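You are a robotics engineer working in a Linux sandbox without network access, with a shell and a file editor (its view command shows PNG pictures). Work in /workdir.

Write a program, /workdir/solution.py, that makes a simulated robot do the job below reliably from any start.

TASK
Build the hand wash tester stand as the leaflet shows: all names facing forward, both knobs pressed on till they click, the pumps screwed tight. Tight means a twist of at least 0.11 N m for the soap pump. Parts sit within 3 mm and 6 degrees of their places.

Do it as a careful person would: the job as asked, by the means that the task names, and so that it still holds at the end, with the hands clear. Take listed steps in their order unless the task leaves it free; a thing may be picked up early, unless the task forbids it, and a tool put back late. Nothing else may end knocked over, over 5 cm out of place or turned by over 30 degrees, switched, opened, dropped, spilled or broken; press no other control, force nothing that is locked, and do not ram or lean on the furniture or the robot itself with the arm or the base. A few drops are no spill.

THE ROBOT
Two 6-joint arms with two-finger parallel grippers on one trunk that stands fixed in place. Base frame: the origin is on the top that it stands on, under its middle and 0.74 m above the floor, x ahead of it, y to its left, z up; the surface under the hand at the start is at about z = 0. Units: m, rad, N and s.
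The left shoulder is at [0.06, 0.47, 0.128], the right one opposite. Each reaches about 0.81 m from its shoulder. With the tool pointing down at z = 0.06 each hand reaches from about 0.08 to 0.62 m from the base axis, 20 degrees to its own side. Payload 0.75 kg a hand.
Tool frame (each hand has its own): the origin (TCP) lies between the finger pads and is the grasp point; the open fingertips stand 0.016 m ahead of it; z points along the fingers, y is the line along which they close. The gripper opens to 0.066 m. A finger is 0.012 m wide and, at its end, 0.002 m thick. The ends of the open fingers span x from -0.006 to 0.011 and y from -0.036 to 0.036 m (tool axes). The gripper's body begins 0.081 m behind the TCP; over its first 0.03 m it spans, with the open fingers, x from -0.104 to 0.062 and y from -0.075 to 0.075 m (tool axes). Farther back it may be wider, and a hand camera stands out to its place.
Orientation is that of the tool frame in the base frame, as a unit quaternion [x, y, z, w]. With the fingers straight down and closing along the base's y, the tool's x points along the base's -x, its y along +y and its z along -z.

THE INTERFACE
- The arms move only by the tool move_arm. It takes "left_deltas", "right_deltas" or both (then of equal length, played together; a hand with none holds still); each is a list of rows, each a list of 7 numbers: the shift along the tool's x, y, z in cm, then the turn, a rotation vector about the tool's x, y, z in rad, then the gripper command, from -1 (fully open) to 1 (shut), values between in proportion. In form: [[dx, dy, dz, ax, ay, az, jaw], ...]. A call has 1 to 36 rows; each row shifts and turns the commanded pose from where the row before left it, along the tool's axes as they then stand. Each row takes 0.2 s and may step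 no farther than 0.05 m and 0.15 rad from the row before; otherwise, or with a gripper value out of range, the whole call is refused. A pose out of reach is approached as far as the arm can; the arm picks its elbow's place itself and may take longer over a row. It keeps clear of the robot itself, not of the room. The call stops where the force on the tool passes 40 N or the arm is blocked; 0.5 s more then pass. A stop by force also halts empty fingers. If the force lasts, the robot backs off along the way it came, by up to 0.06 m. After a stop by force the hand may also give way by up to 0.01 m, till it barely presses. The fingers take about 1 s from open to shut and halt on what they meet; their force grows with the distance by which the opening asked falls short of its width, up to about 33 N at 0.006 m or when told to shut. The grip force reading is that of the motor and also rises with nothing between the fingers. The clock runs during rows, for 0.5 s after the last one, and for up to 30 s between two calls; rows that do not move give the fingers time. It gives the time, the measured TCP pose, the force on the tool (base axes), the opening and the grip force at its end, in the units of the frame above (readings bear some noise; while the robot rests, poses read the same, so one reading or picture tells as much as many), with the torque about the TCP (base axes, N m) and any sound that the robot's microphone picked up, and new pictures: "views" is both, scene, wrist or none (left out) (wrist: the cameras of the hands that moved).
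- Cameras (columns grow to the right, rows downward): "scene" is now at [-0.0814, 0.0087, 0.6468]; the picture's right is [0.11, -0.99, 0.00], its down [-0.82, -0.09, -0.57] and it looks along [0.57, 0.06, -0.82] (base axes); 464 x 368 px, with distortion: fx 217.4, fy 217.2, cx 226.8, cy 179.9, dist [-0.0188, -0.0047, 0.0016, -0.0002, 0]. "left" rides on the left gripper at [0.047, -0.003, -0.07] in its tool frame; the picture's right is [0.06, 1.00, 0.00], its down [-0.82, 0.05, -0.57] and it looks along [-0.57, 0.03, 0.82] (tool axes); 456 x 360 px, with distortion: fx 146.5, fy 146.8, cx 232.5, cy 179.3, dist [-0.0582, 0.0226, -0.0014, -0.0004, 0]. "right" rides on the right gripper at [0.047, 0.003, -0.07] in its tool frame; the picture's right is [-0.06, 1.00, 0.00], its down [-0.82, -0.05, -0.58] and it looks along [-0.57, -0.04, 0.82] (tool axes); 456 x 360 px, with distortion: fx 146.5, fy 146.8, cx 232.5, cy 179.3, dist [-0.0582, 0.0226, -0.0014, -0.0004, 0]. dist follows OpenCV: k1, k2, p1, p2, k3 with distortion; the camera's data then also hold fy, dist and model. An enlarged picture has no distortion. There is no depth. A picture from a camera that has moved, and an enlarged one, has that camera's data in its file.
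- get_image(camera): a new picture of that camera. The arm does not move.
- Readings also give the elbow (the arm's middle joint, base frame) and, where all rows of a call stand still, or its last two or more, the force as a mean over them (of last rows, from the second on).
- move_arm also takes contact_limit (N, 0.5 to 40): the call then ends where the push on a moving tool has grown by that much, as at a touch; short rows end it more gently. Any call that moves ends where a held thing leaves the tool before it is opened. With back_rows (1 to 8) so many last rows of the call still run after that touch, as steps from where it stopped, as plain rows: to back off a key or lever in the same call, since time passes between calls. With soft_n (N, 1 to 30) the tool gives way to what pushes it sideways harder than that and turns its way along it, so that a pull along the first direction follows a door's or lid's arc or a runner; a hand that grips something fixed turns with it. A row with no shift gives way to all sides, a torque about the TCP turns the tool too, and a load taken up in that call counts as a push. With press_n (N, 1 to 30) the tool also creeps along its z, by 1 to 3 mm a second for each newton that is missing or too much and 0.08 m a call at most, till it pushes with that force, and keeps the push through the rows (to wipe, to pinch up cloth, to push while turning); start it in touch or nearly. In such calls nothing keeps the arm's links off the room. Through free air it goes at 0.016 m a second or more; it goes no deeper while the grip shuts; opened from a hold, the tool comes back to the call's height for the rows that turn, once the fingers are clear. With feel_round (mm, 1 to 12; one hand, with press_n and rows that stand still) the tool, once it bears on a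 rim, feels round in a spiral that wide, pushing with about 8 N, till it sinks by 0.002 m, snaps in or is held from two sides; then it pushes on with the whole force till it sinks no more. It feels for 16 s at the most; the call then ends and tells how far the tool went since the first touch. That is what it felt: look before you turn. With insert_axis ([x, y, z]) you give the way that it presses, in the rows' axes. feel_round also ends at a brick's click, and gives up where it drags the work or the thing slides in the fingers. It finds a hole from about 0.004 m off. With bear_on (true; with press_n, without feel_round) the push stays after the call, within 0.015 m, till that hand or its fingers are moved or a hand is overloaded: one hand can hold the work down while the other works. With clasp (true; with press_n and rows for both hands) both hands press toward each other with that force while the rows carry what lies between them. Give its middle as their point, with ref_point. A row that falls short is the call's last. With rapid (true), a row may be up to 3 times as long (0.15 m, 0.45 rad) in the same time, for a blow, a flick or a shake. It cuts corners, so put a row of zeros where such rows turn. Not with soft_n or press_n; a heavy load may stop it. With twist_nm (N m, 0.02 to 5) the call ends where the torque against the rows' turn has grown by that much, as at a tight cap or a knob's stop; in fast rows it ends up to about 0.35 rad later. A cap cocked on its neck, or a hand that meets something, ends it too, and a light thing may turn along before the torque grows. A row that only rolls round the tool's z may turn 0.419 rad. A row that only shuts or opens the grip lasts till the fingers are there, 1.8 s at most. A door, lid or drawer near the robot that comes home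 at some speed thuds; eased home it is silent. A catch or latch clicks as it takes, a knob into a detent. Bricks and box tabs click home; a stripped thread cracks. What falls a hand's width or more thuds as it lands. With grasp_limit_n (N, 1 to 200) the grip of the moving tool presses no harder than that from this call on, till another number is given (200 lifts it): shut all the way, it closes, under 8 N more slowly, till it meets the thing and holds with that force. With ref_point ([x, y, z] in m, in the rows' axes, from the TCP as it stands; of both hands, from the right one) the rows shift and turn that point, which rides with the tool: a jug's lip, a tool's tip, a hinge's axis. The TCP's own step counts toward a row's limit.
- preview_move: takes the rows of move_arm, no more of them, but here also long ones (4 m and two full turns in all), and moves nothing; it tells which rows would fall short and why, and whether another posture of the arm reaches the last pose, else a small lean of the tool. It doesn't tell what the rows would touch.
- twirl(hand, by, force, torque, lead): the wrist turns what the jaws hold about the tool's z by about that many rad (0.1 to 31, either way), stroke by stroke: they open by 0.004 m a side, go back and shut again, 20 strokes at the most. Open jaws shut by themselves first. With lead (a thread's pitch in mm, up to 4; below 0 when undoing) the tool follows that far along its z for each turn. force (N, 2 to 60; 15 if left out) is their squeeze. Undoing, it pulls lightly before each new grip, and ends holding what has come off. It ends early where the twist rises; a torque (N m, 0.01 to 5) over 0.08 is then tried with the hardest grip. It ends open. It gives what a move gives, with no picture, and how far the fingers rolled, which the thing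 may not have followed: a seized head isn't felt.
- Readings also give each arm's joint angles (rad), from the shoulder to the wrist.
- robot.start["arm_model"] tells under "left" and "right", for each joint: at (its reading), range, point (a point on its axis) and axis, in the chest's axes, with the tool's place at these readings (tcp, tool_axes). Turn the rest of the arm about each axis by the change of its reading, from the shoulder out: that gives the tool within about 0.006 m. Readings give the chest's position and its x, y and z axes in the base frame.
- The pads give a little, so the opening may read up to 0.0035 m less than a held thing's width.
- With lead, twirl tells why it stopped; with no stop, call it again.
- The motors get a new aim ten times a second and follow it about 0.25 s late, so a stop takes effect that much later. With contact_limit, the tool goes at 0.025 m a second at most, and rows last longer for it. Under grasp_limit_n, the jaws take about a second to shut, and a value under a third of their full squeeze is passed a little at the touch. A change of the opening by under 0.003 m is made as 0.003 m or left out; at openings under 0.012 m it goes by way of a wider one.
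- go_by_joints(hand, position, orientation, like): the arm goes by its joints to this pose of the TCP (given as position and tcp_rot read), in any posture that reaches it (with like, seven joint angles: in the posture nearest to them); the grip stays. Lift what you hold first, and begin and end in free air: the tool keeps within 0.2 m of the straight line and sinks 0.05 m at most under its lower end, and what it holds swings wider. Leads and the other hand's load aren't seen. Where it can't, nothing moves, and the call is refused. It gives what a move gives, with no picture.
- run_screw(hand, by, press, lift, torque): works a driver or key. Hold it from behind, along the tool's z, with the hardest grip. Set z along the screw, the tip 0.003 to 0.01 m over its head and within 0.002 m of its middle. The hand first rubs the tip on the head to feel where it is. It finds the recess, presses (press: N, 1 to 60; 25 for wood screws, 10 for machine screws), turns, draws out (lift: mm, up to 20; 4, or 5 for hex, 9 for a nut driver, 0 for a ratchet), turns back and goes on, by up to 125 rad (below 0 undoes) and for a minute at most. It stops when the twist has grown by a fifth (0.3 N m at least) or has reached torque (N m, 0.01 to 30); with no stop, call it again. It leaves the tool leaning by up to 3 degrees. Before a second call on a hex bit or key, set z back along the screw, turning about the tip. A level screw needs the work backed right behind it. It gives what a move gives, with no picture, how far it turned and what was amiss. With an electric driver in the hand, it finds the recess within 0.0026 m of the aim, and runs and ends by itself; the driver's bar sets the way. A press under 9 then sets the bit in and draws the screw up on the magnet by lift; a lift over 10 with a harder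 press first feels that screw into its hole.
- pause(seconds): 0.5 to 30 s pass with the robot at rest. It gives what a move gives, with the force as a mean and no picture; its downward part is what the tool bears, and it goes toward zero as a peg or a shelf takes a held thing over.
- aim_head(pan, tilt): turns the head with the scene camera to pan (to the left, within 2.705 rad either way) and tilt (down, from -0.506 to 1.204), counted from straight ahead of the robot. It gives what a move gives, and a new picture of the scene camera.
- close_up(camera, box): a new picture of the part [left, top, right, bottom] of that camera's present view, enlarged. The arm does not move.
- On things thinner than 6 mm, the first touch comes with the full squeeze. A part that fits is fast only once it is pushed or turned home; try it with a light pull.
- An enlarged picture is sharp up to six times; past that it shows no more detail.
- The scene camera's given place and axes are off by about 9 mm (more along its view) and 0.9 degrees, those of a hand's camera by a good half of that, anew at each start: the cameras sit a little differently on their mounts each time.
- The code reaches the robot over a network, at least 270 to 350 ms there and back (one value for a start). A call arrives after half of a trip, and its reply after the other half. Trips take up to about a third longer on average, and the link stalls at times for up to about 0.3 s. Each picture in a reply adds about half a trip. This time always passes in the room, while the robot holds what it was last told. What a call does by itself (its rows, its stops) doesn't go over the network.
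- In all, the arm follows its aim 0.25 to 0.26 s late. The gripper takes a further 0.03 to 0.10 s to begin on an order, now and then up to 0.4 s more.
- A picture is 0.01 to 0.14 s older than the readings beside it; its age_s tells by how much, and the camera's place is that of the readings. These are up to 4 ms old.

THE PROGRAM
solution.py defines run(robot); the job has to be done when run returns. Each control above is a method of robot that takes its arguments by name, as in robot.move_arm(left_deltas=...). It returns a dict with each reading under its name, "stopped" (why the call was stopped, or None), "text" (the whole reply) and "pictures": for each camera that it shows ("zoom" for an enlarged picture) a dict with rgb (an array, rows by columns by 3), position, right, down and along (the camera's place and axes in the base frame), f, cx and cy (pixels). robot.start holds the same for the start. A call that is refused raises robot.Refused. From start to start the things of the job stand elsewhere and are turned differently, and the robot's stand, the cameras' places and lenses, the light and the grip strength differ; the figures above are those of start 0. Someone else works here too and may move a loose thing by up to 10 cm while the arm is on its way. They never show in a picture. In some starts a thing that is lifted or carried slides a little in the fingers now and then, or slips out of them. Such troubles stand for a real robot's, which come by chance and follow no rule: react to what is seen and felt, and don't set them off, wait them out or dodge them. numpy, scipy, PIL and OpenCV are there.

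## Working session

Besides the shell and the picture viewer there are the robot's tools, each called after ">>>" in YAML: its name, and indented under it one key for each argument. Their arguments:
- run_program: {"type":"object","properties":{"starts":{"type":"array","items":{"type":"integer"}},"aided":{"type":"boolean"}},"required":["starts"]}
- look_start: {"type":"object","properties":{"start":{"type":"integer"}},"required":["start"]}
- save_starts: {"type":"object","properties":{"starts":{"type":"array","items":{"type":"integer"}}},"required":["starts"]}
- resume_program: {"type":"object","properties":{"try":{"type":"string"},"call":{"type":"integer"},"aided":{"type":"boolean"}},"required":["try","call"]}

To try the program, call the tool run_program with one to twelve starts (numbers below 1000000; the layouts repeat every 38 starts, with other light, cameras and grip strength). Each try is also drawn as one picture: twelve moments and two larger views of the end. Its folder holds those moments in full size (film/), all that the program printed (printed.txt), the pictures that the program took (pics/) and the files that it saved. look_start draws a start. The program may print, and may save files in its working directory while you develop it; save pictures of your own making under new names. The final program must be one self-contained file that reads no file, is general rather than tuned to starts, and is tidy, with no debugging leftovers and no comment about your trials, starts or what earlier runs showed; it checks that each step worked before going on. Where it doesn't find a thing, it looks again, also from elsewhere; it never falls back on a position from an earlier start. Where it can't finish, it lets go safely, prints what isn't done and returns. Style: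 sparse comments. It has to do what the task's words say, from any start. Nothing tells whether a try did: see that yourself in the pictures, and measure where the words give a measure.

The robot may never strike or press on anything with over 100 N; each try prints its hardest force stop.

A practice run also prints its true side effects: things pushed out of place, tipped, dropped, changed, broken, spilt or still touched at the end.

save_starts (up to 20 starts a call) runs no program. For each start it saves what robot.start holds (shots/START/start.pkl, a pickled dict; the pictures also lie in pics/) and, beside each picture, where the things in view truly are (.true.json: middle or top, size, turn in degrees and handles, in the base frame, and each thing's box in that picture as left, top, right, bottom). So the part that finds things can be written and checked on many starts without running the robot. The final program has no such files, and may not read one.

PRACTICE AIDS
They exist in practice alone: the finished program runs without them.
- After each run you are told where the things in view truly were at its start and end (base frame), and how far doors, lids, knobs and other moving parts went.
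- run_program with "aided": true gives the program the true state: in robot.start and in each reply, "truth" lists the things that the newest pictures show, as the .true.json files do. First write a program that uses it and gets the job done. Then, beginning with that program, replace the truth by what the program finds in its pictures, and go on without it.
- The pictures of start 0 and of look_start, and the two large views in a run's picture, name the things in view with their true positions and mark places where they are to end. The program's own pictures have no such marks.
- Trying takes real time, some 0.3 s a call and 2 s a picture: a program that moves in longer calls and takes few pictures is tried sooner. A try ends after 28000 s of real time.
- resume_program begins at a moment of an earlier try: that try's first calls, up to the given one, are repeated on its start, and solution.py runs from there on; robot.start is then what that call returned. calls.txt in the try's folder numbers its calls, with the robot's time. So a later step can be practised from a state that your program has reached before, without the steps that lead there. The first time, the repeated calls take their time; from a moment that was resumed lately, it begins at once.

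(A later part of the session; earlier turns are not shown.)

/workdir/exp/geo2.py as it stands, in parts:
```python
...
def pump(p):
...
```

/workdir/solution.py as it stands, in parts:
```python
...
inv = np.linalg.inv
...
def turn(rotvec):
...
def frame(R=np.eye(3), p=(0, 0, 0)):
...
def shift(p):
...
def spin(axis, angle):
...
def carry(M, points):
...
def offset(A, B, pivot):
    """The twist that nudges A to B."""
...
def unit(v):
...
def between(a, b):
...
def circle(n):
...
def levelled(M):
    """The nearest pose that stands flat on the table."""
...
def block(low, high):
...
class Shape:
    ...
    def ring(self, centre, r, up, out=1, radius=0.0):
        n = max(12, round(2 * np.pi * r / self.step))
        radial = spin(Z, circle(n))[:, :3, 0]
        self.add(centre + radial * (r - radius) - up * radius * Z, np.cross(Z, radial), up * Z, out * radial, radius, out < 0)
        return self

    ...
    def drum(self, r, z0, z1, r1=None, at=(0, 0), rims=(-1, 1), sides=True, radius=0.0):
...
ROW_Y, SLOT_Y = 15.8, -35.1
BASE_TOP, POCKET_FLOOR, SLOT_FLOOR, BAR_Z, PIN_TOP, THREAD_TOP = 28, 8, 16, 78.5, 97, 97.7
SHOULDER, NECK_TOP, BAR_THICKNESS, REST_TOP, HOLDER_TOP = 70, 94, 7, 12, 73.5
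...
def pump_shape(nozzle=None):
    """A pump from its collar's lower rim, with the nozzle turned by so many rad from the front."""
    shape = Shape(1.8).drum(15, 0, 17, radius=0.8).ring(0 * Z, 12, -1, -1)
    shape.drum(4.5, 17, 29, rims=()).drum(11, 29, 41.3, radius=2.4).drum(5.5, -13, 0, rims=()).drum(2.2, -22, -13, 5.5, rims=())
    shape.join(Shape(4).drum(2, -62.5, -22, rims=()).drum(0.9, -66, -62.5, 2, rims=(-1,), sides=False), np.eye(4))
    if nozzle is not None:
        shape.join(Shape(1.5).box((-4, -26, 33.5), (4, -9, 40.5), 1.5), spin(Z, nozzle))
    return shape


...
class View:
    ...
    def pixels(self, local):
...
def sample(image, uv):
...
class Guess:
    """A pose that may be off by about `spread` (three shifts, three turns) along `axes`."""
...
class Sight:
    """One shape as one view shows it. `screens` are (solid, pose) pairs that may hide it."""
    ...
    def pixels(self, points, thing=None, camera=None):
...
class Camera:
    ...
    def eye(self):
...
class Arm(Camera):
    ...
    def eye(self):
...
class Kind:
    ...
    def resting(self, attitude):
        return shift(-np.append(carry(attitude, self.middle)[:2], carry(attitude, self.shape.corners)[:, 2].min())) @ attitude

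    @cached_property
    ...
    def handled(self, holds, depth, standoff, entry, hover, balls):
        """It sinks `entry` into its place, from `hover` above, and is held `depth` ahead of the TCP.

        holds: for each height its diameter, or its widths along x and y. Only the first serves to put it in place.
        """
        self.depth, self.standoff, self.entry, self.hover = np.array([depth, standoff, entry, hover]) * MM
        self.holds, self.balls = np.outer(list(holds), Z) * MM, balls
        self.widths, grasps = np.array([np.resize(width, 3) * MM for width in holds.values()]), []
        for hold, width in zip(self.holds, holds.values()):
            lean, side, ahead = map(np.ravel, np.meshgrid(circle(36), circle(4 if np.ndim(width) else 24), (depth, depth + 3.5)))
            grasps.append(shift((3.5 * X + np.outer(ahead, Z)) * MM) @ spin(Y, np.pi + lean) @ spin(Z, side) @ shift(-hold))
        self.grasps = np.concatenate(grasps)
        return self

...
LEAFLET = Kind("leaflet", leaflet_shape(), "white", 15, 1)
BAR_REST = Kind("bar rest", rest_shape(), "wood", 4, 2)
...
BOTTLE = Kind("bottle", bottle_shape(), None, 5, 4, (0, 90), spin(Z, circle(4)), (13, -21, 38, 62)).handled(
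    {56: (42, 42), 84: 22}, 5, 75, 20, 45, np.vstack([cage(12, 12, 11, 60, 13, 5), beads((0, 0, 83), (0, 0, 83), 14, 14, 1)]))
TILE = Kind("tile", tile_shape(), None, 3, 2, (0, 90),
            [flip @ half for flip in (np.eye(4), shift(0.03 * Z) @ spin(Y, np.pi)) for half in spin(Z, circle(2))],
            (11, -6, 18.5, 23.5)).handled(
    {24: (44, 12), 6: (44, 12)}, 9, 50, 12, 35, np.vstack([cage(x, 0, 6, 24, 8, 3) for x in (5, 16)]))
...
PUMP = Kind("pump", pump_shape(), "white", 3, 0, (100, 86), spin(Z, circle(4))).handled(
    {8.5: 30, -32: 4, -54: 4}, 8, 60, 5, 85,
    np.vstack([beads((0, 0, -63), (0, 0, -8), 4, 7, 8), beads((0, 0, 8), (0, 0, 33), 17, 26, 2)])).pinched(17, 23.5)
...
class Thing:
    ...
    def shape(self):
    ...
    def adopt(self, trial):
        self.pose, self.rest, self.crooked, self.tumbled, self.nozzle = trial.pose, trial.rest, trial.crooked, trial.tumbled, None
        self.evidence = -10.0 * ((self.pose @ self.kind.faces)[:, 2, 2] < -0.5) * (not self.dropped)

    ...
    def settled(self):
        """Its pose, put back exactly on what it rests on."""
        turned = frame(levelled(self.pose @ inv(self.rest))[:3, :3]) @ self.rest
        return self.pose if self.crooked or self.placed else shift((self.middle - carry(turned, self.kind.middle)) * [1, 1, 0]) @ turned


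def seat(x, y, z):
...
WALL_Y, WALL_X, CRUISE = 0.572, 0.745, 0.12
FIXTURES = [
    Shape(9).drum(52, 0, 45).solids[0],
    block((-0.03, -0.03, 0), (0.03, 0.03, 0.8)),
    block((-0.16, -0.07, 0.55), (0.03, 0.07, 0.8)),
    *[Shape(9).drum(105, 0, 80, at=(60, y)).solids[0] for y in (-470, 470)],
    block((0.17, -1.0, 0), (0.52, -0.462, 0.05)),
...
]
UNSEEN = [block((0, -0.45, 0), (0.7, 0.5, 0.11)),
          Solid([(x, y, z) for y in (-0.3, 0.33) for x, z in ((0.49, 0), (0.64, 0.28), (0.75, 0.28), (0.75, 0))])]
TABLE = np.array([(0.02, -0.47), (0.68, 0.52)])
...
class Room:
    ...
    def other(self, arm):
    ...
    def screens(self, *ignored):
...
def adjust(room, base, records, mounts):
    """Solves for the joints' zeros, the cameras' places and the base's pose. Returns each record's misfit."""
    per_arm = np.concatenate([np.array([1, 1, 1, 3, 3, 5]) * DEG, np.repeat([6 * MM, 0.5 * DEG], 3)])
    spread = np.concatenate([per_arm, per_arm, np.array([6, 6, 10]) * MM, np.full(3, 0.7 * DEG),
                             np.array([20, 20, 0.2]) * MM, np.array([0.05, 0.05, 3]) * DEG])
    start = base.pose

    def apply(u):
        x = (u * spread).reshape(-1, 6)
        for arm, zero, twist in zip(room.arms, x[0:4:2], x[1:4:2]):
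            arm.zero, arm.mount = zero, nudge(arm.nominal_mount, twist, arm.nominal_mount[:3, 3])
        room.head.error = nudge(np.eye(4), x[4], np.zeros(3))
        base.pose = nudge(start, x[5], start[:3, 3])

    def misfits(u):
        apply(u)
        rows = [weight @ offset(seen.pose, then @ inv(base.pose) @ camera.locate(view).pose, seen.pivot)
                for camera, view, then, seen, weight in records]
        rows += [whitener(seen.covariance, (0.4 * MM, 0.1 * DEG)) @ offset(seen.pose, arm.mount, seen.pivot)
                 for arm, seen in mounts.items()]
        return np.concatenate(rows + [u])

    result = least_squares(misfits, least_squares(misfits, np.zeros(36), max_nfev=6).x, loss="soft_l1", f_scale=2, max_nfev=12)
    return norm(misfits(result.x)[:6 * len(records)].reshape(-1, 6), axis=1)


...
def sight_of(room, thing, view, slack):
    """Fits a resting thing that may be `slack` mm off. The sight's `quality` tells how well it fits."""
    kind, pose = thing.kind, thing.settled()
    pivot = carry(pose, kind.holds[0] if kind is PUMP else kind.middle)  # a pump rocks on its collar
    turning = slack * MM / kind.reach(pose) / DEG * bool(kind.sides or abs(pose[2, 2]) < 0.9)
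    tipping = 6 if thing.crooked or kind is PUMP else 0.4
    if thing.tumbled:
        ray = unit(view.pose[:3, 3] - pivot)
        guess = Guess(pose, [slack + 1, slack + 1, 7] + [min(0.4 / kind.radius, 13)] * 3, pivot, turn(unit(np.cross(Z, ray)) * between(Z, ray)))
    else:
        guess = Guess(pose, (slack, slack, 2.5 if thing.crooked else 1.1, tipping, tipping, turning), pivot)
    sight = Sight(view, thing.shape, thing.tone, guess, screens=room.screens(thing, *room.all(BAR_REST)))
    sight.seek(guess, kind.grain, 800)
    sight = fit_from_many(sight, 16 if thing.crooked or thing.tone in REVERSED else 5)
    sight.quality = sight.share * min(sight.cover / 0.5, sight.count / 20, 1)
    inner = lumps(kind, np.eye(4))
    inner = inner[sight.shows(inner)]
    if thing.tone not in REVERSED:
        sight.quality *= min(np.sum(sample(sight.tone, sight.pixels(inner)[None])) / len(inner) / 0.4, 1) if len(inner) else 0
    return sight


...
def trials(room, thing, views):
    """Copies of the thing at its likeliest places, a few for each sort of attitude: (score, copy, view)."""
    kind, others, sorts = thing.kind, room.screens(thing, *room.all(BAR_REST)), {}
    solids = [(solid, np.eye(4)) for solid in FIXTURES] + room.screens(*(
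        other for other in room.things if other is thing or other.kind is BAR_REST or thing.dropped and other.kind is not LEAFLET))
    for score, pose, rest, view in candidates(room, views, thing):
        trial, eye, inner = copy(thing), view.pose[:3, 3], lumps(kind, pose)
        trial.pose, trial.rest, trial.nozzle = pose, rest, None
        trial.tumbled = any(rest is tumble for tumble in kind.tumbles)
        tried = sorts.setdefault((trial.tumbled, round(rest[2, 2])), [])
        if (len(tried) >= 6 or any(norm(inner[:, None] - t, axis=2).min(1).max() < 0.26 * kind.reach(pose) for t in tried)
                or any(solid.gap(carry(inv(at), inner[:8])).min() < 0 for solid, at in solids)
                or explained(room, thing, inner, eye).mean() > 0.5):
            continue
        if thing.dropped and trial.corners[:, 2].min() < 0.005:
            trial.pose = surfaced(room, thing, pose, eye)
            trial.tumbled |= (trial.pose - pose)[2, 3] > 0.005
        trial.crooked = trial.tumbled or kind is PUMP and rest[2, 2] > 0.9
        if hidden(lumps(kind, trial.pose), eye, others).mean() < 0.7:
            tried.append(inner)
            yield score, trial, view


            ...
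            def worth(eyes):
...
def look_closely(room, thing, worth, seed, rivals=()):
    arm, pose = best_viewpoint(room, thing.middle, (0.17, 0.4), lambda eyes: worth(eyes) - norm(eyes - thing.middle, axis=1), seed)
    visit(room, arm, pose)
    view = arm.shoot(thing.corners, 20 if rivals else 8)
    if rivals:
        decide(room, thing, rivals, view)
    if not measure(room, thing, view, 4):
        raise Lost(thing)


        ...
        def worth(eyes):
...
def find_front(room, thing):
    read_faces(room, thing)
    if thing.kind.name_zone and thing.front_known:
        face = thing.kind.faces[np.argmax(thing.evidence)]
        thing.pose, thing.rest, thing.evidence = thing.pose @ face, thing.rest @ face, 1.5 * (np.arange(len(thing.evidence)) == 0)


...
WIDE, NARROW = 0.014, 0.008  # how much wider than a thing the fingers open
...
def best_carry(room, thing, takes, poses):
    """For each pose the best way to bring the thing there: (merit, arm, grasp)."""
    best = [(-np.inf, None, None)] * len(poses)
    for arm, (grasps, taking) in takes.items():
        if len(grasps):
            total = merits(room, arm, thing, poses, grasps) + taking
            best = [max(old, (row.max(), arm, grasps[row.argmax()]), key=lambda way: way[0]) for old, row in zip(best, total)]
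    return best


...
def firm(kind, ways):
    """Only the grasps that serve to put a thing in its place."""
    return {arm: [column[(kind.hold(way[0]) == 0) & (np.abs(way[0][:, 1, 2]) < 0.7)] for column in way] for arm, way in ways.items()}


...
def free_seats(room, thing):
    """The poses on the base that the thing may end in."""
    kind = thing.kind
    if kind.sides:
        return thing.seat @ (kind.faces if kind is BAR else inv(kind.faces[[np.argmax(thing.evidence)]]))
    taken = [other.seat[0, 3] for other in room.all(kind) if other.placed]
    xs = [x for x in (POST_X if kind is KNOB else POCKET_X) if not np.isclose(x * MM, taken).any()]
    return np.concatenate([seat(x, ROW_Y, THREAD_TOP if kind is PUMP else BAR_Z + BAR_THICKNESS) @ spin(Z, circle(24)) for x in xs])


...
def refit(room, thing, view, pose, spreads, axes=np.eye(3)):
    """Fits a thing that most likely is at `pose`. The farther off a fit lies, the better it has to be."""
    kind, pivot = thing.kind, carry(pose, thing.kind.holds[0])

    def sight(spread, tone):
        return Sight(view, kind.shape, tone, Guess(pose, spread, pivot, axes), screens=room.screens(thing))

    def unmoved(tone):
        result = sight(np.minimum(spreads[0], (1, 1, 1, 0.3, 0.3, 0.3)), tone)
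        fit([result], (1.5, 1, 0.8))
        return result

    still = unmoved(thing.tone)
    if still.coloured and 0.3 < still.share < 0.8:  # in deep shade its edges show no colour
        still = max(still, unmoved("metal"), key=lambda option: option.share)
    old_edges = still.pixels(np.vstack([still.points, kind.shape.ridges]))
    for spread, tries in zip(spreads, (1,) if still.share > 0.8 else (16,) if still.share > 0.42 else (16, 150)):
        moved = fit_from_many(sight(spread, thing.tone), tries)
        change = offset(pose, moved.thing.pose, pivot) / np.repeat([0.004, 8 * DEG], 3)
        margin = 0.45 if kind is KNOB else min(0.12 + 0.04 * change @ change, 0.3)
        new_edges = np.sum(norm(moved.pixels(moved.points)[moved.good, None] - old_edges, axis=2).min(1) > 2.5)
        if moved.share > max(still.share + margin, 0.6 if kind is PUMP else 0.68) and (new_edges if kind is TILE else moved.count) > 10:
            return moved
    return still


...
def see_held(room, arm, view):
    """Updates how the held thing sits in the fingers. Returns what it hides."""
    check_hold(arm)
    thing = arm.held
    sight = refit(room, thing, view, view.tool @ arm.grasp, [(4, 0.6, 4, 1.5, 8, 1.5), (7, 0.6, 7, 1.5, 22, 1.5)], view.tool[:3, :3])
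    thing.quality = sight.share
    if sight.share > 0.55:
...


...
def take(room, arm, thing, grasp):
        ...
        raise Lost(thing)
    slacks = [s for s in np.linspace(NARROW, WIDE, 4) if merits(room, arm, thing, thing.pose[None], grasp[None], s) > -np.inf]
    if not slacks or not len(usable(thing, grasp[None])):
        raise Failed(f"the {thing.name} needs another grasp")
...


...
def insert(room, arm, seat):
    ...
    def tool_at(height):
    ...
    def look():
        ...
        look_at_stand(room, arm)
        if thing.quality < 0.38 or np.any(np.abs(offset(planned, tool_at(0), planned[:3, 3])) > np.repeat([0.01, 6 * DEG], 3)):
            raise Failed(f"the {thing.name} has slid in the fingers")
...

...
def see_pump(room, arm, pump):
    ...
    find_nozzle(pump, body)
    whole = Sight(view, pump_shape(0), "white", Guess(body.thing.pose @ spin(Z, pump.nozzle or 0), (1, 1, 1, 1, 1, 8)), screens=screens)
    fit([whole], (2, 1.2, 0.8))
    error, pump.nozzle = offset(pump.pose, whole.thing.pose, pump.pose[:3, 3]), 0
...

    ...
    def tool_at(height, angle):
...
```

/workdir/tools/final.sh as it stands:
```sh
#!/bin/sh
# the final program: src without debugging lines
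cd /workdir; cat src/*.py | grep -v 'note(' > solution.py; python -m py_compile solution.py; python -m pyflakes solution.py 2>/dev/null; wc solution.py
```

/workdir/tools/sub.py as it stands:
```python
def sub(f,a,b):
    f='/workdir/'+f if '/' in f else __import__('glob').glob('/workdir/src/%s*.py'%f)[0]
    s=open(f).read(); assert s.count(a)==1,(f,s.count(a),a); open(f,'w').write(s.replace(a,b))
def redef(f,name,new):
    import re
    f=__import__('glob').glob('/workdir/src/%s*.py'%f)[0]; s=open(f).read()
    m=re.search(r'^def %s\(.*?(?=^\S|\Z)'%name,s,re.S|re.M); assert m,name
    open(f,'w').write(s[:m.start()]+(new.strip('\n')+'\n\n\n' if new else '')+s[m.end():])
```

View /workdir/start0/pics/000_scene.png

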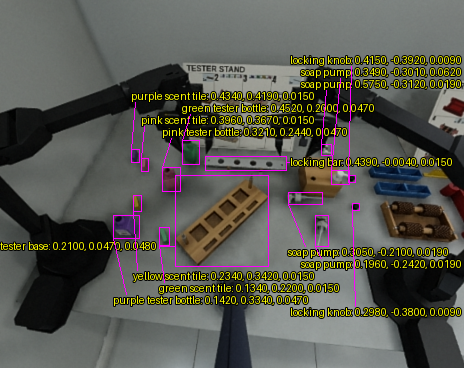

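```bash
cd /workdir; cp solution.py /tmp/before.py; python - <<'EOF'
exec(open('/workdir/tools/sub.py').read())
sub('10','np.cross(Z, radial), up * Z, out * radial, radius, out < 0)','np.cross(Z, radial),\n                 up * Z, out * radial, radius, out < 0)')
sub('10','radius=2.4).drum(5.5, -13, 0, rims=())','radius=2.4)\n    shape.drum(5.5, -13, 0, rims=())')
sub('35','''        return shift(-np.append(carry(attitude, self.middle)[:2], carry(attitude, self.shape.corners)[:, 2].min())) @ attitude
''','''        lowest = carry(attitude, self.shape.corners)[:, 2].min()
        return shift(-np.append(carry(attitude, self.middle)[:2], lowest)) @ attitude
''')
sub('35','''            lean, side, ahead = map(np.ravel, np.meshgrid(circle(36), circle(4 if np.ndim(width) else 24), (depth, depth + 3.5)))
''','''            around = circle(4 if np.ndim(width) else 24)
            lean, side, ahead = map(np.ravel, np.meshgrid(circle(36), around, (depth, depth + 3.5)))
''')
sub('35','5, 75, 20, 45, np.vstack(','5, 75, 20, 45,\n    np.vstack(')
sub('35','''        self.pose, self.rest, self.crooked, self.tumbled, self.nozzle = trial.pose, trial.rest, trial.crooked, trial.tumbled, None
''','''        self.pose, self.rest, self.nozzle = trial.pose, trial.rest, None
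        self.crooked, self.tumbled = trial.crooked, trial.tumbled
''')
sub('35','''        turned = frame(levelled(self.pose @ inv(self.rest))[:3, :3]) @ self.rest
        return self.pose if self.crooked or self.placed else shift(''','''        if self.crooked or self.placed:
            return self.pose
        turned = frame(levelled(self.pose @ inv(self.rest))[:3, :3]) @ self.rest
        return shift(''')
sub('40','''FIXTURES = [
''','''FIXTURES = [  # the robot's own foot, trunk, head and shoulders, and the space beside the work area
''')
sub('40','''UNSEEN = [block((0, -0.45, 0), (0.7, 0.5, 0.11)),
''','''UNSEEN = [block((0, -0.45, 0), (0.7, 0.5, 0.11)),  # kept out of till the table has been surveyed
''')
sub('50','''    result = least_squares(misfits, least_squares(misfits, np.zeros(36), max_nfev=6).x, loss''','''    rough = least_squares(misfits, np.zeros(36), max_nfev=6)
    result = least_squares(misfits, rough.x, loss''')
sub('60','''        guess = Guess(pose, [slack + 1, slack + 1, 7] + [min(0.4 / kind.radius, 13)] * 3, pivot, turn(unit(np.cross(Z, ray)) * between(Z, ray)))
''','''        axes = turn(unit(np.cross(Z, ray)) * between(Z, ray))
        guess = Guess(pose, [slack + 1, slack + 1, 7] + [min(0.4 / kind.radius, 13)] * 3, pivot, axes)
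''')
sub('60','''        sight.quality *= min(np.sum(sample(sight.tone, sight.pixels(inner)[None])) / len(inner) / 0.4, 1) if len(inner) else 0
''','''        sight.quality *= min(sample(sight.tone, sight.pixels(inner)[None]).mean() / 0.4, 1) if len(inner) else 0
''')
sub('60','''    solids = [(solid, np.eye(4)) for solid in FIXTURES] + room.screens(*(
        other for other in room.things if other is thing or other.kind is BAR_REST or thing.dropped and other.kind is not LEAFLET))
''','''    supports = [other for other in room.things if other.kind is BAR_REST or thing.dropped and other.kind is not LEAFLET]
    solids = [(solid, np.eye(4)) for solid in FIXTURES] + room.screens(thing, *supports)
''')
sub('60','(0.17, 0.4), lambda eyes: worth(eyes)','(0.17, 0.4),\n                               lambda eyes: worth(eyes)')
sub('60','''        thing.pose, thing.rest, thing.evidence = thing.pose @ face, thing.rest @ face, 1.5''','''        thing.pose, thing.rest = thing.pose @ face, thing.rest @ face
        thing.evidence = 1.5''')
sub('70','key=lambda way: way[0]) for old, row in zip(best, total)]','key=lambda way: way[0])\n                    for old, row in zip(best, total)]')
sub('70','for column in way] for arm, way in ways.items()}','for column in way]\n            for arm, way in ways.items()}')
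sub('70','''    return np.concatenate([seat(x, ROW_Y, THREAD_TOP if kind is PUMP else BAR_Z + BAR_THICKNESS) @''','''    height = THREAD_TOP if kind is PUMP else BAR_Z + BAR_THICKNESS
    return np.concatenate([seat(x, ROW_Y, height) @''')
sub('80','''        if moved.share > max(still.share + margin, 0.6 if kind is PUMP else 0.68) and (new_edges if kind is TILE else moved.count) > 10:
''','''        support = new_edges if kind is TILE else moved.count
        if moved.share > max(still.share + margin, 0.6 if kind is PUMP else 0.68) and support > 10:
''')
sub('80','''    thing = arm.held
    sight = refit(room, thing, view, view.tool @ arm.grasp, [(4, 0.6, 4, 1.5, 8, 1.5), (7, 0.6, 7, 1.5, 22, 1.5)], view''','''    thing, spreads = arm.held, [(4, 0.6, 4, 1.5, 8, 1.5), (7, 0.6, 7, 1.5, 22, 1.5)]
    sight = refit(room, thing, view, view.tool @ arm.grasp, spreads, view''')
sub('80','np.linspace(NARROW, WIDE, 4) if merits','np.linspace(NARROW, WIDE, 4)\n              if merits')
sub('80','''        if thing.quality < 0.38 or np.any(np.abs(offset(planned, tool_at(0), planned[:3, 3])) > np.repeat''','''        change = np.abs(offset(planned, tool_at(0), planned[:3, 3]))
        if thing.quality < 0.38 or np.any(change > np.repeat''')
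sub('85','''    whole = Sight(view, pump_shape(0), "white", Guess(body.thing.pose @ spin(Z, pump.nozzle or 0), (1, 1, 1, 1, 1, 8)), screens=screens)
''','''    guess = Guess(body.thing.pose @ spin(Z, pump.nozzle or 0), (1, 1, 1, 1, 1, 8))
    whole = Sight(view, pump_shape(0), "white", guess, screens=screens)
''')
EOF
tools/final.sh; python tools/unused.py; grep -n '#' solution.py | grep -v -- '-----' | cut -c1-170; grep -n 'print\|open(\|truth\|pickle' solution.py; rm -rf /tmp/src_033; cp -r src /tmp/src_033
```

```text
  2275  13460 107802 solution.py
unused names {'_'}
undefined set() unused imports set()
attrs never read set()
long Counter({120: 21})
271:    top = Shape(4).drum(10, 15, 18, 7, rims=(1,), sides=False)  # few samples, as glare may wipe out this rim
317:REVERSED = {"white": 0.6, "metal": 1}  # worth of an outline where the thing is darker than its ground
459:        if keep.any():  # thin out the edges that look short
969:FIXTURES = [  # the robot's own foot, trunk, head and shoulders, and the space beside the work area
977:UNSEEN = [block((0, -0.45, 0), (0.7, 0.5, 0.11)),  # kept out of till the table has been surveyed
1321:    pivot = carry(pose, kind.holds[0] if kind is PUMP else kind.middle)  # a pump rocks on its collar
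1355:                rough = 1e-6  # a label would cover the colour
1637:WIDE, NARROW = 0.014, 0.008  # how much wider than a thing the fingers open
1658:    grace = (len(grasps) == 1) + min(thing.failures / 4, 1.5)  # for a grasp that is chosen already, or hard to find
1682:    if kind is PUMP:  # its tube should be in view
1736:    if toppled and spots:  # it has to stand up first
1795:    if still.coloured and 0.3 < still.share < 0.8:  # in deep shade its edges show no colour
1914:    inward = 0.001 * unit((arm.shoulder - home[:3, 3]) * [1, 1, 0])  # a push sends the soft arm outward
1948:            if look() < 0.0035 or kind is not PUMP:  # a pump's tube enters from up here
1964:    if kind is KNOB and thing.dropped:  # upside down it looks much the same
2048:SNUG, TIGHT = 0.16, 0.24  # N m; well over the 0.11 asked for, as the wrist's friction blurs the reading
2141:        if stroke_left(arm) < 0.3 or norm((carry(arm.pose, PADS) - start)[:2]) > 0.003:  # slipping pads roll aside
2261:        except (Failed, ValueError, cv2.error) as failure:  # a fit breaks down on a picture that shows too little
1342:    """Adds to the evidence on which face bears the name: print is rough, a blank face is smooth."""
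1510:            print(failure)
2262:            print(f"{thing.name}: {failure}")
2275:    print("The stand is built." if room.base.done else "Not done: " + ", ".join(undone + ["the last check"]))
```

>>> run_program:
  starts: [20,21,22,23,24,25,26,27]
  aided: false

```text
start 20: the program ran to its end; ended at 1877 s after 681 calls; force stops 0; side effects: none; picture: runs/033_start20/film.png
truly, at the start (base frame, m): tester base middle [0.321, 0.025, 0.048], turned 92.0 degrees; pink tester bottle middle [0.488, 0.321, 0.047], turned 123.0 degrees; pink scent tile middle [0.217, -0.02, 0.015], turned 77.0 degrees; yellow tester bottle middle [0.437, 0.212, 0.047], turned 120.0 degrees; yellow scent tile middle [0.571, 0.396, 0.015], turned -167.0 degrees; green tester bottle middle [0.404, 0.304, 0.047], turned 136.0 degrees; green scent tile middle [0.195, -0.075, 0.015], turned 159.0 degrees; purple tester bottle middle [0.221, 0.166, 0.047], turned 137.0 degrees; purple scent tile middle [0.308, 0.382, 0.015], turned -108.0 degrees; locking bar middle [0.453, -0.022, 0.015], turned -90.0 degrees; soap pump middle [0.279, -0.298, 0.019], turned -42.0 degrees; soap pump middle [0.473, -0.388, 0.019], turned -147.0 degrees; soap pump middle [0.156, -0.301, 0.019], turned 32.0 degrees; soap pump middle [0.194, -0.2, 0.019], turned -51.0 degrees; locking knob middle [0.526, -0.277, 0.009], turned -109.0 degrees; locking knob middle [0.143, -0.188, 0.009], turned -21.0 degrees
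truly, at the end (base frame, m): tester base middle [0.318, 0.024, 0.048], turned 93.0 degrees; pink tester bottle middle [0.307, -0.066, 0.055], turned 92.0 degrees; pink scent tile middle [0.358, -0.063, 0.031], turned 93.0 degrees; yellow tester bottle middle [0.304, -0.007, 0.055], turned 92.0 degrees; yellow scent tile middle [0.354, -0.003, 0.031], turned 93.0 degrees; green tester bottle middle [0.3, 0.053, 0.055], turned 93.0 degrees; green scent tile middle [0.352, 0.056, 0.031], turned 93.0 degrees; purple tester bottle middle [0.298, 0.113, 0.055], turned 93.0 degrees; purple scent tile middle [0.349, 0.116, 0.031], turned 93.0 degrees; locking bar middle [0.302, 0.024, 0.082], turned -87.0 degrees; soap pump middle [0.303, 0.113, 0.077], turned 89.0 degrees; soap pump middle [0.309, -0.006, 0.077], turned 93.0 degrees; soap pump middle [0.306, 0.054, 0.077], turned 97.0 degrees; soap pump middle [0.313, -0.066, 0.077], turned 90.0 degrees; locking knob middle [0.295, 0.159, 0.095], turned -146.0 degrees; locking knob middle [0.309, -0.112, 0.095], turned -2.0 degrees
The stand is built.

start 21: the program ran to its end; ended at 1840 s after 671 calls; force stops 0; side effects: none; picture: runs/033_start21/film.png
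truly, at the start (base frame, m): tester base middle [0.261, 0.013, 0.048], turned 50.0 degrees; pink tester bottle middle [0.274, 0.221, 0.047], turned 98.0 degrees; pink scent tile middle [0.472, 0.342, 0.015], turned -8.0 degrees; yellow tester bottle middle [0.424, 0.201, 0.047], turned -3.0 degrees; yellow scent tile middle [0.118, 0.201, 0.015], turned 82.0 degrees; green tester bottle middle [0.429, 0.432, 0.047], turned 44.0 degrees; green scent tile middle [0.298, 0.342, 0.015], turned 106.0 degrees; purple tester bottle middle [0.373, 0.293, 0.047], turned -43.0 degrees; purple scent tile middle [0.14, 0.358, 0.015], turned 113.0 degrees; locking bar middle [0.435, -0.005, 0.015], turned -90.0 degrees; soap pump middle [0.255, -0.203, 0.019], turned -147.0 degrees; soap pump middle [0.255, -0.352, 0.019], turned -29.0 degrees; soap pump middle [0.12, -0.187, 0.019], turned 54.0 degrees; soap pump middle [0.52, -0.273, 0.019], turned -58.0 degrees; locking knob middle [0.489, -0.156, 0.009], turned 36.0 degrees; locking knob middle [0.183, -0.257, 0.009], turned 83.0 degrees
truly, at the end (base frame, m): tester base middle [0.26, 0.012, 0.048], turned 50.0 degrees; pink tester bottle middle [0.19, -0.046, 0.055], turned 49.0 degrees; pink scent tile middle [0.229, -0.079, 0.031], turned 50.0 degrees; yellow tester bottle middle [0.229, -0.001, 0.055], turned 49.0 degrees; yellow scent tile middle [0.267, -0.033, 0.031], turned 50.0 degrees; green tester bottle middle [0.267, 0.046, 0.055], turned 50.0 degrees; green scent tile middle [0.306, 0.012, 0.031], turned 50.0 degrees; purple tester bottle middle [0.305, 0.092, 0.055], turned 50.0 degrees; purple scent tile middle [0.345, 0.059, 0.031], turned 50.0 degrees; locking bar middle [0.248, 0.023, 0.082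], turned -130.0 degrees; soap pump middle [0.271, 0.042, 0.077], turned 49.0 degrees; soap pump middle [0.309, 0.088, 0.077], turned 48.0 degrees; soap pump middle [0.233, -0.004, 0.077], turned 49.0 degrees; soap pump middle [0.194, -0.05, 0.077], turned 49.0 degrees; locking knob middle [0.161, -0.082, 0.095], turned -140.0 degrees; locking knob middle [0.335, 0.127, 0.095], turned -108.0 degrees
The stand is built.

start 22: the program ran to its end; ended at 2117 s after 774 calls; force stops 0; side effects: none; picture: runs/033_start22/film.png
truly, at the start (base frame, m): tester base middle [0.23, 0.02, 0.048], turned 4.0 degrees; pink tester bottle middle [0.164, 0.37, 0.047], turned 105.0 degrees; pink scent tile middle [0.524, 0.249, 0.015], turned -119.0 degrees; yellow tester bottle middle [0.336, 0.138, 0.047], turned 4.0 degrees; yellow scent tile middle [0.24, 0.188, 0.015], turned 97.0 degrees; green tester bottle middle [0.451, 0.226, 0.047], turned -137.0 degrees; green scent tile middle [0.246, -0.075, 0.015], turned -11.0 degrees; purple tester bottle middle [0.13, 0.237, 0.047], turned 177.0 degrees; purple scent tile middle [0.602, 0.32, 0.015], turned 160.0 degrees; locking bar middle [0.435, -0.005, 0.015], turned -90.0 degrees; soap pump middle [0.326, -0.148, 0.019], turned -14.0 degrees; soap pump middle [0.225, -0.223, 0.019], turned 125.0 degrees; soap pump middle [0.438, -0.187, 0.019], turned 23.0 degrees; soap pump middle [0.152, -0.175, 0.019], turned -106.0 degrees; locking knob middle [0.262, -0.335, 0.009], turned 173.0 degrees; locking knob middle [0.414, -0.367, 0.009], turned -115.0 degrees
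truly, at the end (base frame, m): tester base middle [0.229, 0.026, 0.048], turned 4.0 degrees; pink tester bottle middle [0.138, 0.037, 0.055], turned 2.0 degrees; pink scent tile middle [0.142, -0.014, 0.031], turned 4.0 degrees; yellow tester bottle middle [0.198, 0.04, 0.055], turned 3.0 degrees; yellow scent tile middle [0.202, -0.01, 0.031], turned 4.0 degrees; green tester bottle middle [0.258, 0.044, 0.055], turned 3.0 degrees; green scent tile middle [0.261, -0.006, 0.031], turned 4.0 degrees; purple tester bottle middle [0.318, 0.048, 0.055], turned 4.0 degrees; purple scent tile middle [0.321, -0.003, 0.031], turned 4.0 degrees; locking bar middle [0.228, 0.042, 0.082], turned -176.0 degrees; soap pump middle [0.198, 0.035, 0.077], turned 2.0 degrees; soap pump middle [0.318, 0.042, 0.077], turned 4.0 degrees; soap pump middle [0.138, 0.031, 0.077], turned 0.0 degrees; soap pump middle [0.259, 0.039, 0.077], turned 7.0 degrees; locking knob middle [0.093, 0.034, 0.095], turned 175.0 degrees; locking knob middle [0.364, 0.051, 0.095], turned 101.0 degrees
base: the hands' pictures of the base don't agree
The stand is built.

start 23: the program ran to its end; ended at 2118 s after 754 calls; force stops 0; side effects: none; picture: runs/033_start23/film.png
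truly, at the start (base frame, m): tester base middle [0.333, 0.013, 0.048], turned -94.0 degrees; pink tester bottle middle [0.106, 0.244, 0.047], turned 150.0 degrees; pink scent tile middle [0.371, 0.316, 0.015], turned -69.0 degrees; yellow tester bottle middle [0.357, 0.228, 0.047], turned 133.0 degrees; yellow scent tile middle [0.474, 0.293, 0.015], turned -136.0 degrees; green tester bottle middle [0.489, 0.367, 0.047], turned 112.0 degrees; green scent tile middle [0.155, -0.036, 0.015], turned -115.0 degrees; purple tester bottle middle [0.235, 0.257, 0.047], turned -118.0 degrees; purple scent tile middle [0.158, 0.143, 0.015], turned 120.0 degrees; locking bar middle [0.459, 0.019, 0.015], turned -90.0 degrees; soap pump middle [0.166, -0.323, 0.019], turned -130.0 degrees; soap pump middle [0.306, -0.183, 0.019], turned 47.0 degrees; soap pump middle [0.14, -0.203, 0.019], turned 115.0 degrees; soap pump middle [0.53, -0.255, 0.019], turned 131.0 degrees; locking knob middle [0.245, -0.001, 0.009], turned 114.0 degrees; locking knob middle [0.234, -0.381, 0.009], turned -140.0 degrees
truly, at the end (base frame, m): tester base middle [0.332, 0.014, 0.048], turned -93.0 degrees; pink tester bottle middle [0.353, 0.103, 0.055], turned -93.0 degrees; pink scent tile middle [0.302, 0.105, 0.031], turned -94.0 degrees; yellow tester bottle middle [0.349, 0.042, 0.055], turned -94.0 degrees; yellow scent tile middle [0.299, 0.045, 0.031], turned -93.0 degrees; green tester bottle middle [0.346, -0.018, 0.055], turned -94.0 degrees; green scent tile middle [0.295, -0.015, 0.031], turned -93.0 degrees; purple tester bottle middle [0.342, -0.077, 0.055], turned -94.0 degrees; purple scent tile middle [0.292, -0.075, 0.031], turned -93.0 degrees; locking bar middle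 [0.348, 0.013, 0.082], turned -93.0 degrees; soap pump middle [0.344, 0.043, 0.077], turned -93.0 degrees; soap pump middle [0.341, -0.017, 0.077], turned -97.0 degrees; soap pump middle [0.347, 0.103, 0.077], turned -99.0 degrees; soap pump middle [0.337, -0.077, 0.077], turned -95.0 degrees; locking knob middle [0.355, 0.149, 0.095], turned -102.0 degrees; locking knob middle [0.34, -0.123, 0.095], turned 154.0 degrees
knob: the knob isn't where it was
pump: stopped in row 15 (right hand): the held thing left the tool; the commanded pose is now the measured one
The stand is built.

start 24: the program ran to its end; ended at 2126 s after 785 calls; force stops 0; side effects: none; picture: runs/033_start24/film.png
truly, at the start (base frame, m): tester base middle [0.248, -0.012, 0.048], turned 80.0 degrees; pink tester bottle middle [0.178, 0.295, 0.047], turned -154.0 degrees; pink scent tile middle [0.353, 0.139, 0.015], turned -97.0 degrees; yellow tester bottle middle [0.288, 0.234, 0.047], turned -95.0 degrees; yellow scent tile middle [0.388, 0.36, 0.015], turned 28.0 degrees; green tester bottle middle [0.537, 0.347, 0.047], turned 2.0 degrees; green scent tile middle [0.491, 0.275, 0.015], turned 42.0 degrees; purple tester bottle middle [0.194, 0.201, 0.047], turned -151.0 degrees; purple scent tile middle [0.458, 0.325, 0.015], turned -164.0 degrees; locking bar middle [0.463, 0.026, 0.015], turned -87.0 degrees; soap pump middle [0.275, -0.245, 0.019], turned 107.0 degrees; soap pump middle [0.255, -0.333, 0.019], turned 74.0 degrees; soap pump middle [0.386, -0.33, 0.019], turned 19.0 degrees; soap pump middle [0.114, -0.163, 0.019], turned -53.0 degrees; locking knob middle [0.362, -0.078, 0.009], turned -81.0 degrees; locking knob middle [0.358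, -0.122, 0.009], turned 76.0 degrees
truly, at the end (base frame, m): tester base middle [0.246, -0.018, 0.048], turned 80.0 degrees; pink tester bottle middle [0.215, -0.104, 0.055], turned 80.0 degrees; pink scent tile middle [0.265, -0.113, 0.031], turned 80.0 degrees; yellow tester bottle middle [0.225, -0.045, 0.055], turned 80.0 degrees; yellow scent tile middle [0.276, -0.053, 0.031], turned 80.0 degrees; green tester bottle middle [0.235, 0.014, 0.055], turned 80.0 degrees; green scent tile middle [0.286, 0.006, 0.031], turned 80.0 degrees; purple tester bottle middle [0.246, 0.074, 0.055], turned 80.0 degrees; purple scent tile middle [0.297, 0.065, 0.031], turned 80.0 degrees; locking bar middle [0.231, -0.016, 0.082], turned -100.0 degrees; soap pump middle [0.241, 0.013, 0.077], turned 78.0 degrees; soap pump middle [0.231, -0.045, 0.077], turned 85.0 degrees; soap pump middle [0.251, 0.073, 0.077], turned 80.0 degrees; soap pump middle [0.22, -0.105, 0.077], turned 80.0 degrees; locking knob middle [0.254, 0.119, 0.095], turned 165.0 degrees; locking knob middle [0.207, -0.149, 0.095], turned 53.0 degrees
pink bottle: no free way for the left arm
knob: the knob isn't where it was
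pump: stopped in row 6 (right hand): the force on the tool changed by as much as was asked; the commanded pose now lies on the row's line, as far along as the tool got
pump: stopped in row 6 (right hand): the force on the tool changed by as much as was asked; the commanded pose now lies on the row's line, as far along as the tool got
pump: the pump needs another grasp
The stand is built.

start 25: the program ran to its end; ended at 1776 s after 664 calls; force stops 0; side effects: none; picture: runs/033_start25/film.png
truly, at the start (base frame, m): tester base middle [0.332, -0.034, 0.048], turned -91.0 degrees; pink tester bottle middle [0.597, 0.293, 0.047], turned 105.0 degrees; pink scent tile middle [0.229, 0.126, 0.015], turned 16.0 degrees; yellow tester bottle middle [0.309, 0.254, 0.047], turned -20.0 degrees; yellow scent tile middle [0.12, 0.187, 0.015], turned 36.0 degrees; green tester bottle middle [0.399, 0.317, 0.047], turned -55.0 degrees; green scent tile middle [0.525, 0.224, 0.015], turned 130.0 degrees; purple tester bottle middle [0.22, 0.047, 0.047], turned 98.0 degrees; purple scent tile middle [0.298, 0.334, 0.015], turned -25.0 degrees; locking bar middle [0.438, 0.0, 0.015], turned -90.0 degrees; soap pump middle [0.194, -0.065, 0.019], turned -117.0 degrees; soap pump middle [0.087, -0.181, 0.019], turned 27.0 degrees; soap pump middle [0.199, -0.33, 0.019], turned -14.0 degrees; soap pump middle [0.321, -0.382, 0.019], turned -63.0 degrees; locking knob middle [0.418, -0.387, 0.009], turned 101.0 degrees; locking knob middle [0.225, -0.18, 0.009], turned 9.0 degrees
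truly, at the end (base frame, m): tester base middle [0.33, -0.032, 0.048], turned -91.0 degrees; pink tester bottle middle [0.348, 0.058, 0.055], turned -91.0 degrees; pink scent tile middle [0.297, 0.058, 0.031], turned -91.0 degrees; yellow tester bottle middle [0.347, -0.002, 0.055], turned -92.0 degrees; yellow scent tile middle [0.296, -0.002, 0.031], turned -92.0 degrees; green tester bottle middle [0.346, -0.063, 0.055], turned -92.0 degrees; green scent tile middle [0.295, -0.061, 0.031], turned -91.0 degrees; purple tester bottle middle [0.344, -0.122, 0.055], turned -92.0 degrees; purple scent tile middle [0.294, -0.122, 0.031], turned -91.0 degrees; locking bar middle [0.346, -0.032, 0.082], turned -91.0 degrees; soap pump middle [0.342, 0.058, 0.077], turned -91.0 degrees; soap pump middle [0.339, -0.122, 0.077], turned -92.0 degrees; soap pump middle [0.34, -0.062, 0.077], turned -92.0 degrees; soap pump middle [0.341, -0.002, 0.077], turned -94.0 degrees; locking knob middle [0.343, -0.168, 0.095], turned 176.0 degrees; locking knob middle [0.349, 0.104, 0.095], turned 170.0 degrees
The stand is built.

start 26: the program ran to its end; ended at 1869 s after 804 calls; force stops 0; side effects: none; picture: runs/033_start26/film.png
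truly, at the start (base frame, m): tester base middle [0.313, -0.028, 0.048], turned -88.0 degrees; pink tester bottle middle [0.299, 0.272, 0.047], turned -66.0 degrees; pink scent tile middle [0.282, 0.159, 0.015], turned -164.0 degrees; yellow tester bottle middle [0.444, 0.241, 0.047], turned 149.0 degrees; yellow scent tile middle [0.303, 0.448, 0.015], turned -93.0 degrees; green tester bottle middle [0.509, 0.394, 0.047], turned 67.0 degrees; green scent tile middle [0.197, 0.043, 0.015], turned -6.0 degrees; purple tester bottle middle [0.155, 0.216, 0.047], turned 29.0 degrees; purple scent tile middle [0.134, 0.328, 0.015], turned -111.0 degrees; locking bar middle [0.442, 0.031, 0.015], turned -82.0 degrees; soap pump middle [0.196, -0.368, 0.019], turned -56.0 degrees; soap pump middle [0.558, -0.327, 0.019], turned -144.0 degrees; soap pump middle [0.046, -0.167, 0.019], turned 30.0 degrees; soap pump middle [0.111, -0.058, 0.019], turned 83.0 degrees; locking knob middle [0.2, -0.119, 0.009], turned 40.0 degrees; locking knob middle [0.558, -0.246, 0.009], turned 55.0 degrees
truly, at the end (base frame, m): tester base middle [0.308, -0.044, 0.084], turned -93.0 degrees; pink tester bottle middle [0.329, 0.044, 0.068], turned -93.0 degrees; pink scent tile middle [0.278, 0.041, 0.045], turned -93.0 degrees; yellow tester bottle middle [0.326, -0.014, 0.083], turned -93.0 degrees; yellow scent tile middle [0.274, -0.017, 0.06], turned -93.0 degrees; green tester bottle middle [0.323, -0.072, 0.098], turned -93.0 degrees; green scent tile middle [0.271, -0.075, 0.075], turned -93.0 degrees; purple tester bottle middle [0.319, -0.131, 0.113], turned -93.0 degrees; purple scent tile middle [0.268, -0.133, 0.089], turned -93.0 degrees; locking bar middle [0.324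, -0.036, 0.117], turned -93.0 degrees; soap pump middle [0.196, -0.368, 0.019], turned -56.0 degrees; soap pump middle [0.558, -0.327, 0.019], turned -144.0 degrees; soap pump middle [0.046, -0.167, 0.019], turned 30.0 degrees; soap pump middle [0.324, -0.128, 0.139], turned 47.0 degrees; locking knob middle [0.332, 0.098, 0.096], turned -80.0 degrees; locking knob middle [0.317, -0.165, 0.163], turned -159.0 degrees
purple bottle: no free way for the left arm
purple bottle: no free way for the left arm
pump: the base isn't where it was
pump: the base is nowhere to be seen
pump: the base is nowhere to be seen
pump: the base is nowhere to be seen
pump: the base is nowhere to be seen
pump: the base is nowhere to be seen
pump: the base is nowhere to be seen
pump: the base is nowhere to be seen
pump: the base is nowhere to be seen
pump: the base is nowhere to be seen
pump: the base is nowhere to be seen
pump: the base is nowhere to be seen
pump: the base is nowhere to be seen
pump: the base is nowhere to be seen
pump: the base is nowhere to be seen
pump: the base is nowhere to be seen
pump: the base is nowhere to be seen
pump: the base is nowhere to be seen
pump: the base is nowhere to be seen
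pump: the base is nowhere to be seen
pump: the base is nowhere to be seen
pump: the base is nowhere to be seen
pump: the base is nowhere to be seen
pump: the base is nowhere to be seen
pump: the base is nowhere to be seen
pump: the base is nowhere to be seen
pump: the base is nowhere to be seen
pump: the base is nowhere to be seen
pump: the base is nowhere to be seen
pump: the base is nowhere to be seen
pump: the base is nowhere to be seen
pump: the base is nowhere to be seen
pump: the base is nowhere to be seen
pump: the base is nowhere to be seen
pump: the base is nowhere to be seen
pump: the base is nowhere to be seen
pump: the base is nowhere to be seen
pump: the base is nowhere to be seen
pump: the base is nowhere to be seen
pump: the base is nowhere to be seen
pump: the base is nowhere to be seen
pump: the base is nowhere to be seen
pump: the base is nowhere to be seen
pump: the base is nowhere to be seen
pump: the base is nowhere to be seen
pump: the base is nowhere to be seen
pump: the base is nowhere to be seen
pump: the base is nowhere to be seen
pump: the base is nowhere to be seen
pump: the base is nowhere to be seen
pump: the base is nowhere to be seen
Not done: pump, pump, pump, pump, the last check

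start 27: the program ran to its end; ended at 2118 s after 797 calls; force stops 0; side effects: none; picture: runs/033_start27/film.png
truly, at the start (base frame, m): tester base middle [0.2, 0.011, 0.048], turned -104.0 degrees; pink tester bottle middle [0.294, 0.319, 0.047], turned -104.0 degrees; pink scent tile middle [0.314, 0.242, 0.015], turned -15.0 degrees; yellow tester bottle middle [0.408, 0.26, 0.047], turned -165.0 degrees; yellow scent tile middle [0.132, 0.246, 0.015], turned -176.0 degrees; green tester bottle middle [0.065, 0.148, 0.047], turned 69.0 degrees; green scent tile middle [0.074, 0.248, 0.015], turned 90.0 degrees; purple tester bottle middle [0.327, 0.14, 0.047], turned -103.0 degrees; purple scent tile middle [0.185, 0.295, 0.015], turned -25.0 degrees; locking bar middle [0.436, -0.009, 0.015], turned -89.0 degrees; soap pump middle [0.313, -0.25, 0.015], turned -10.0 degrees; soap pump middle [0.544, -0.329, 0.019], turned 11.0 degrees; soap pump middle [0.428, -0.372, 0.019], turned 14.0 degrees; soap pump middle [0.182, -0.236, 0.019], turned 23.0 degrees; locking knob middle [0.337, -0.118, 0.009], turned 23.0 degrees; locking knob middle [0.367, -0.073, 0.009], turned 179.0 degrees
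truly, at the end (base frame, m): tester base middle [0.198, 0.01, 0.048], turned -104.0 degrees; pink tester bottle middle [0.235, 0.094, 0.055], turned -105.0 degrees; pink scent tile middle [0.185, 0.106, 0.031], turned -105.0 degrees; yellow tester bottle middle [0.22, 0.036, 0.055], turned -105.0 degrees; yellow scent tile middle [0.171, 0.048, 0.031], turned -104.0 degrees; green tester bottle middle [0.206, -0.022, 0.055], turned -104.0 degrees; green scent tile middle [0.157, -0.01, 0.031], turned -104.0 degrees; purple tester bottle middle [0.192, -0.081, 0.055], turned -105.0 degrees; purple scent tile middle [0.142, -0.069, 0.031], turned -104.0 degrees; locking bar middle [0.214, 0.007, 0.082], turned -104.0 degrees; soap pump middle [0.186, -0.08, 0.077], turned -103.0 degrees; soap pump middle [0.201, -0.021, 0.077], turned -106.0 degrees; soap pump middle [0.215, 0.037, 0.077], turned -104.0 degrees; soap pump middle [0.23, 0.096, 0.077], turned -107.0 degrees; locking knob middle [0.246, 0.139, 0.095], turned -111.0 degrees; locking knob middle [0.18, -0.125, 0.095], turned 30.0 degrees
green bottle: the green bottle has slid in the fingers
green tile: stopped in row 4 (left hand): the held thing left the tool; the commanded pose is now the measured one
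The stand is built.
```

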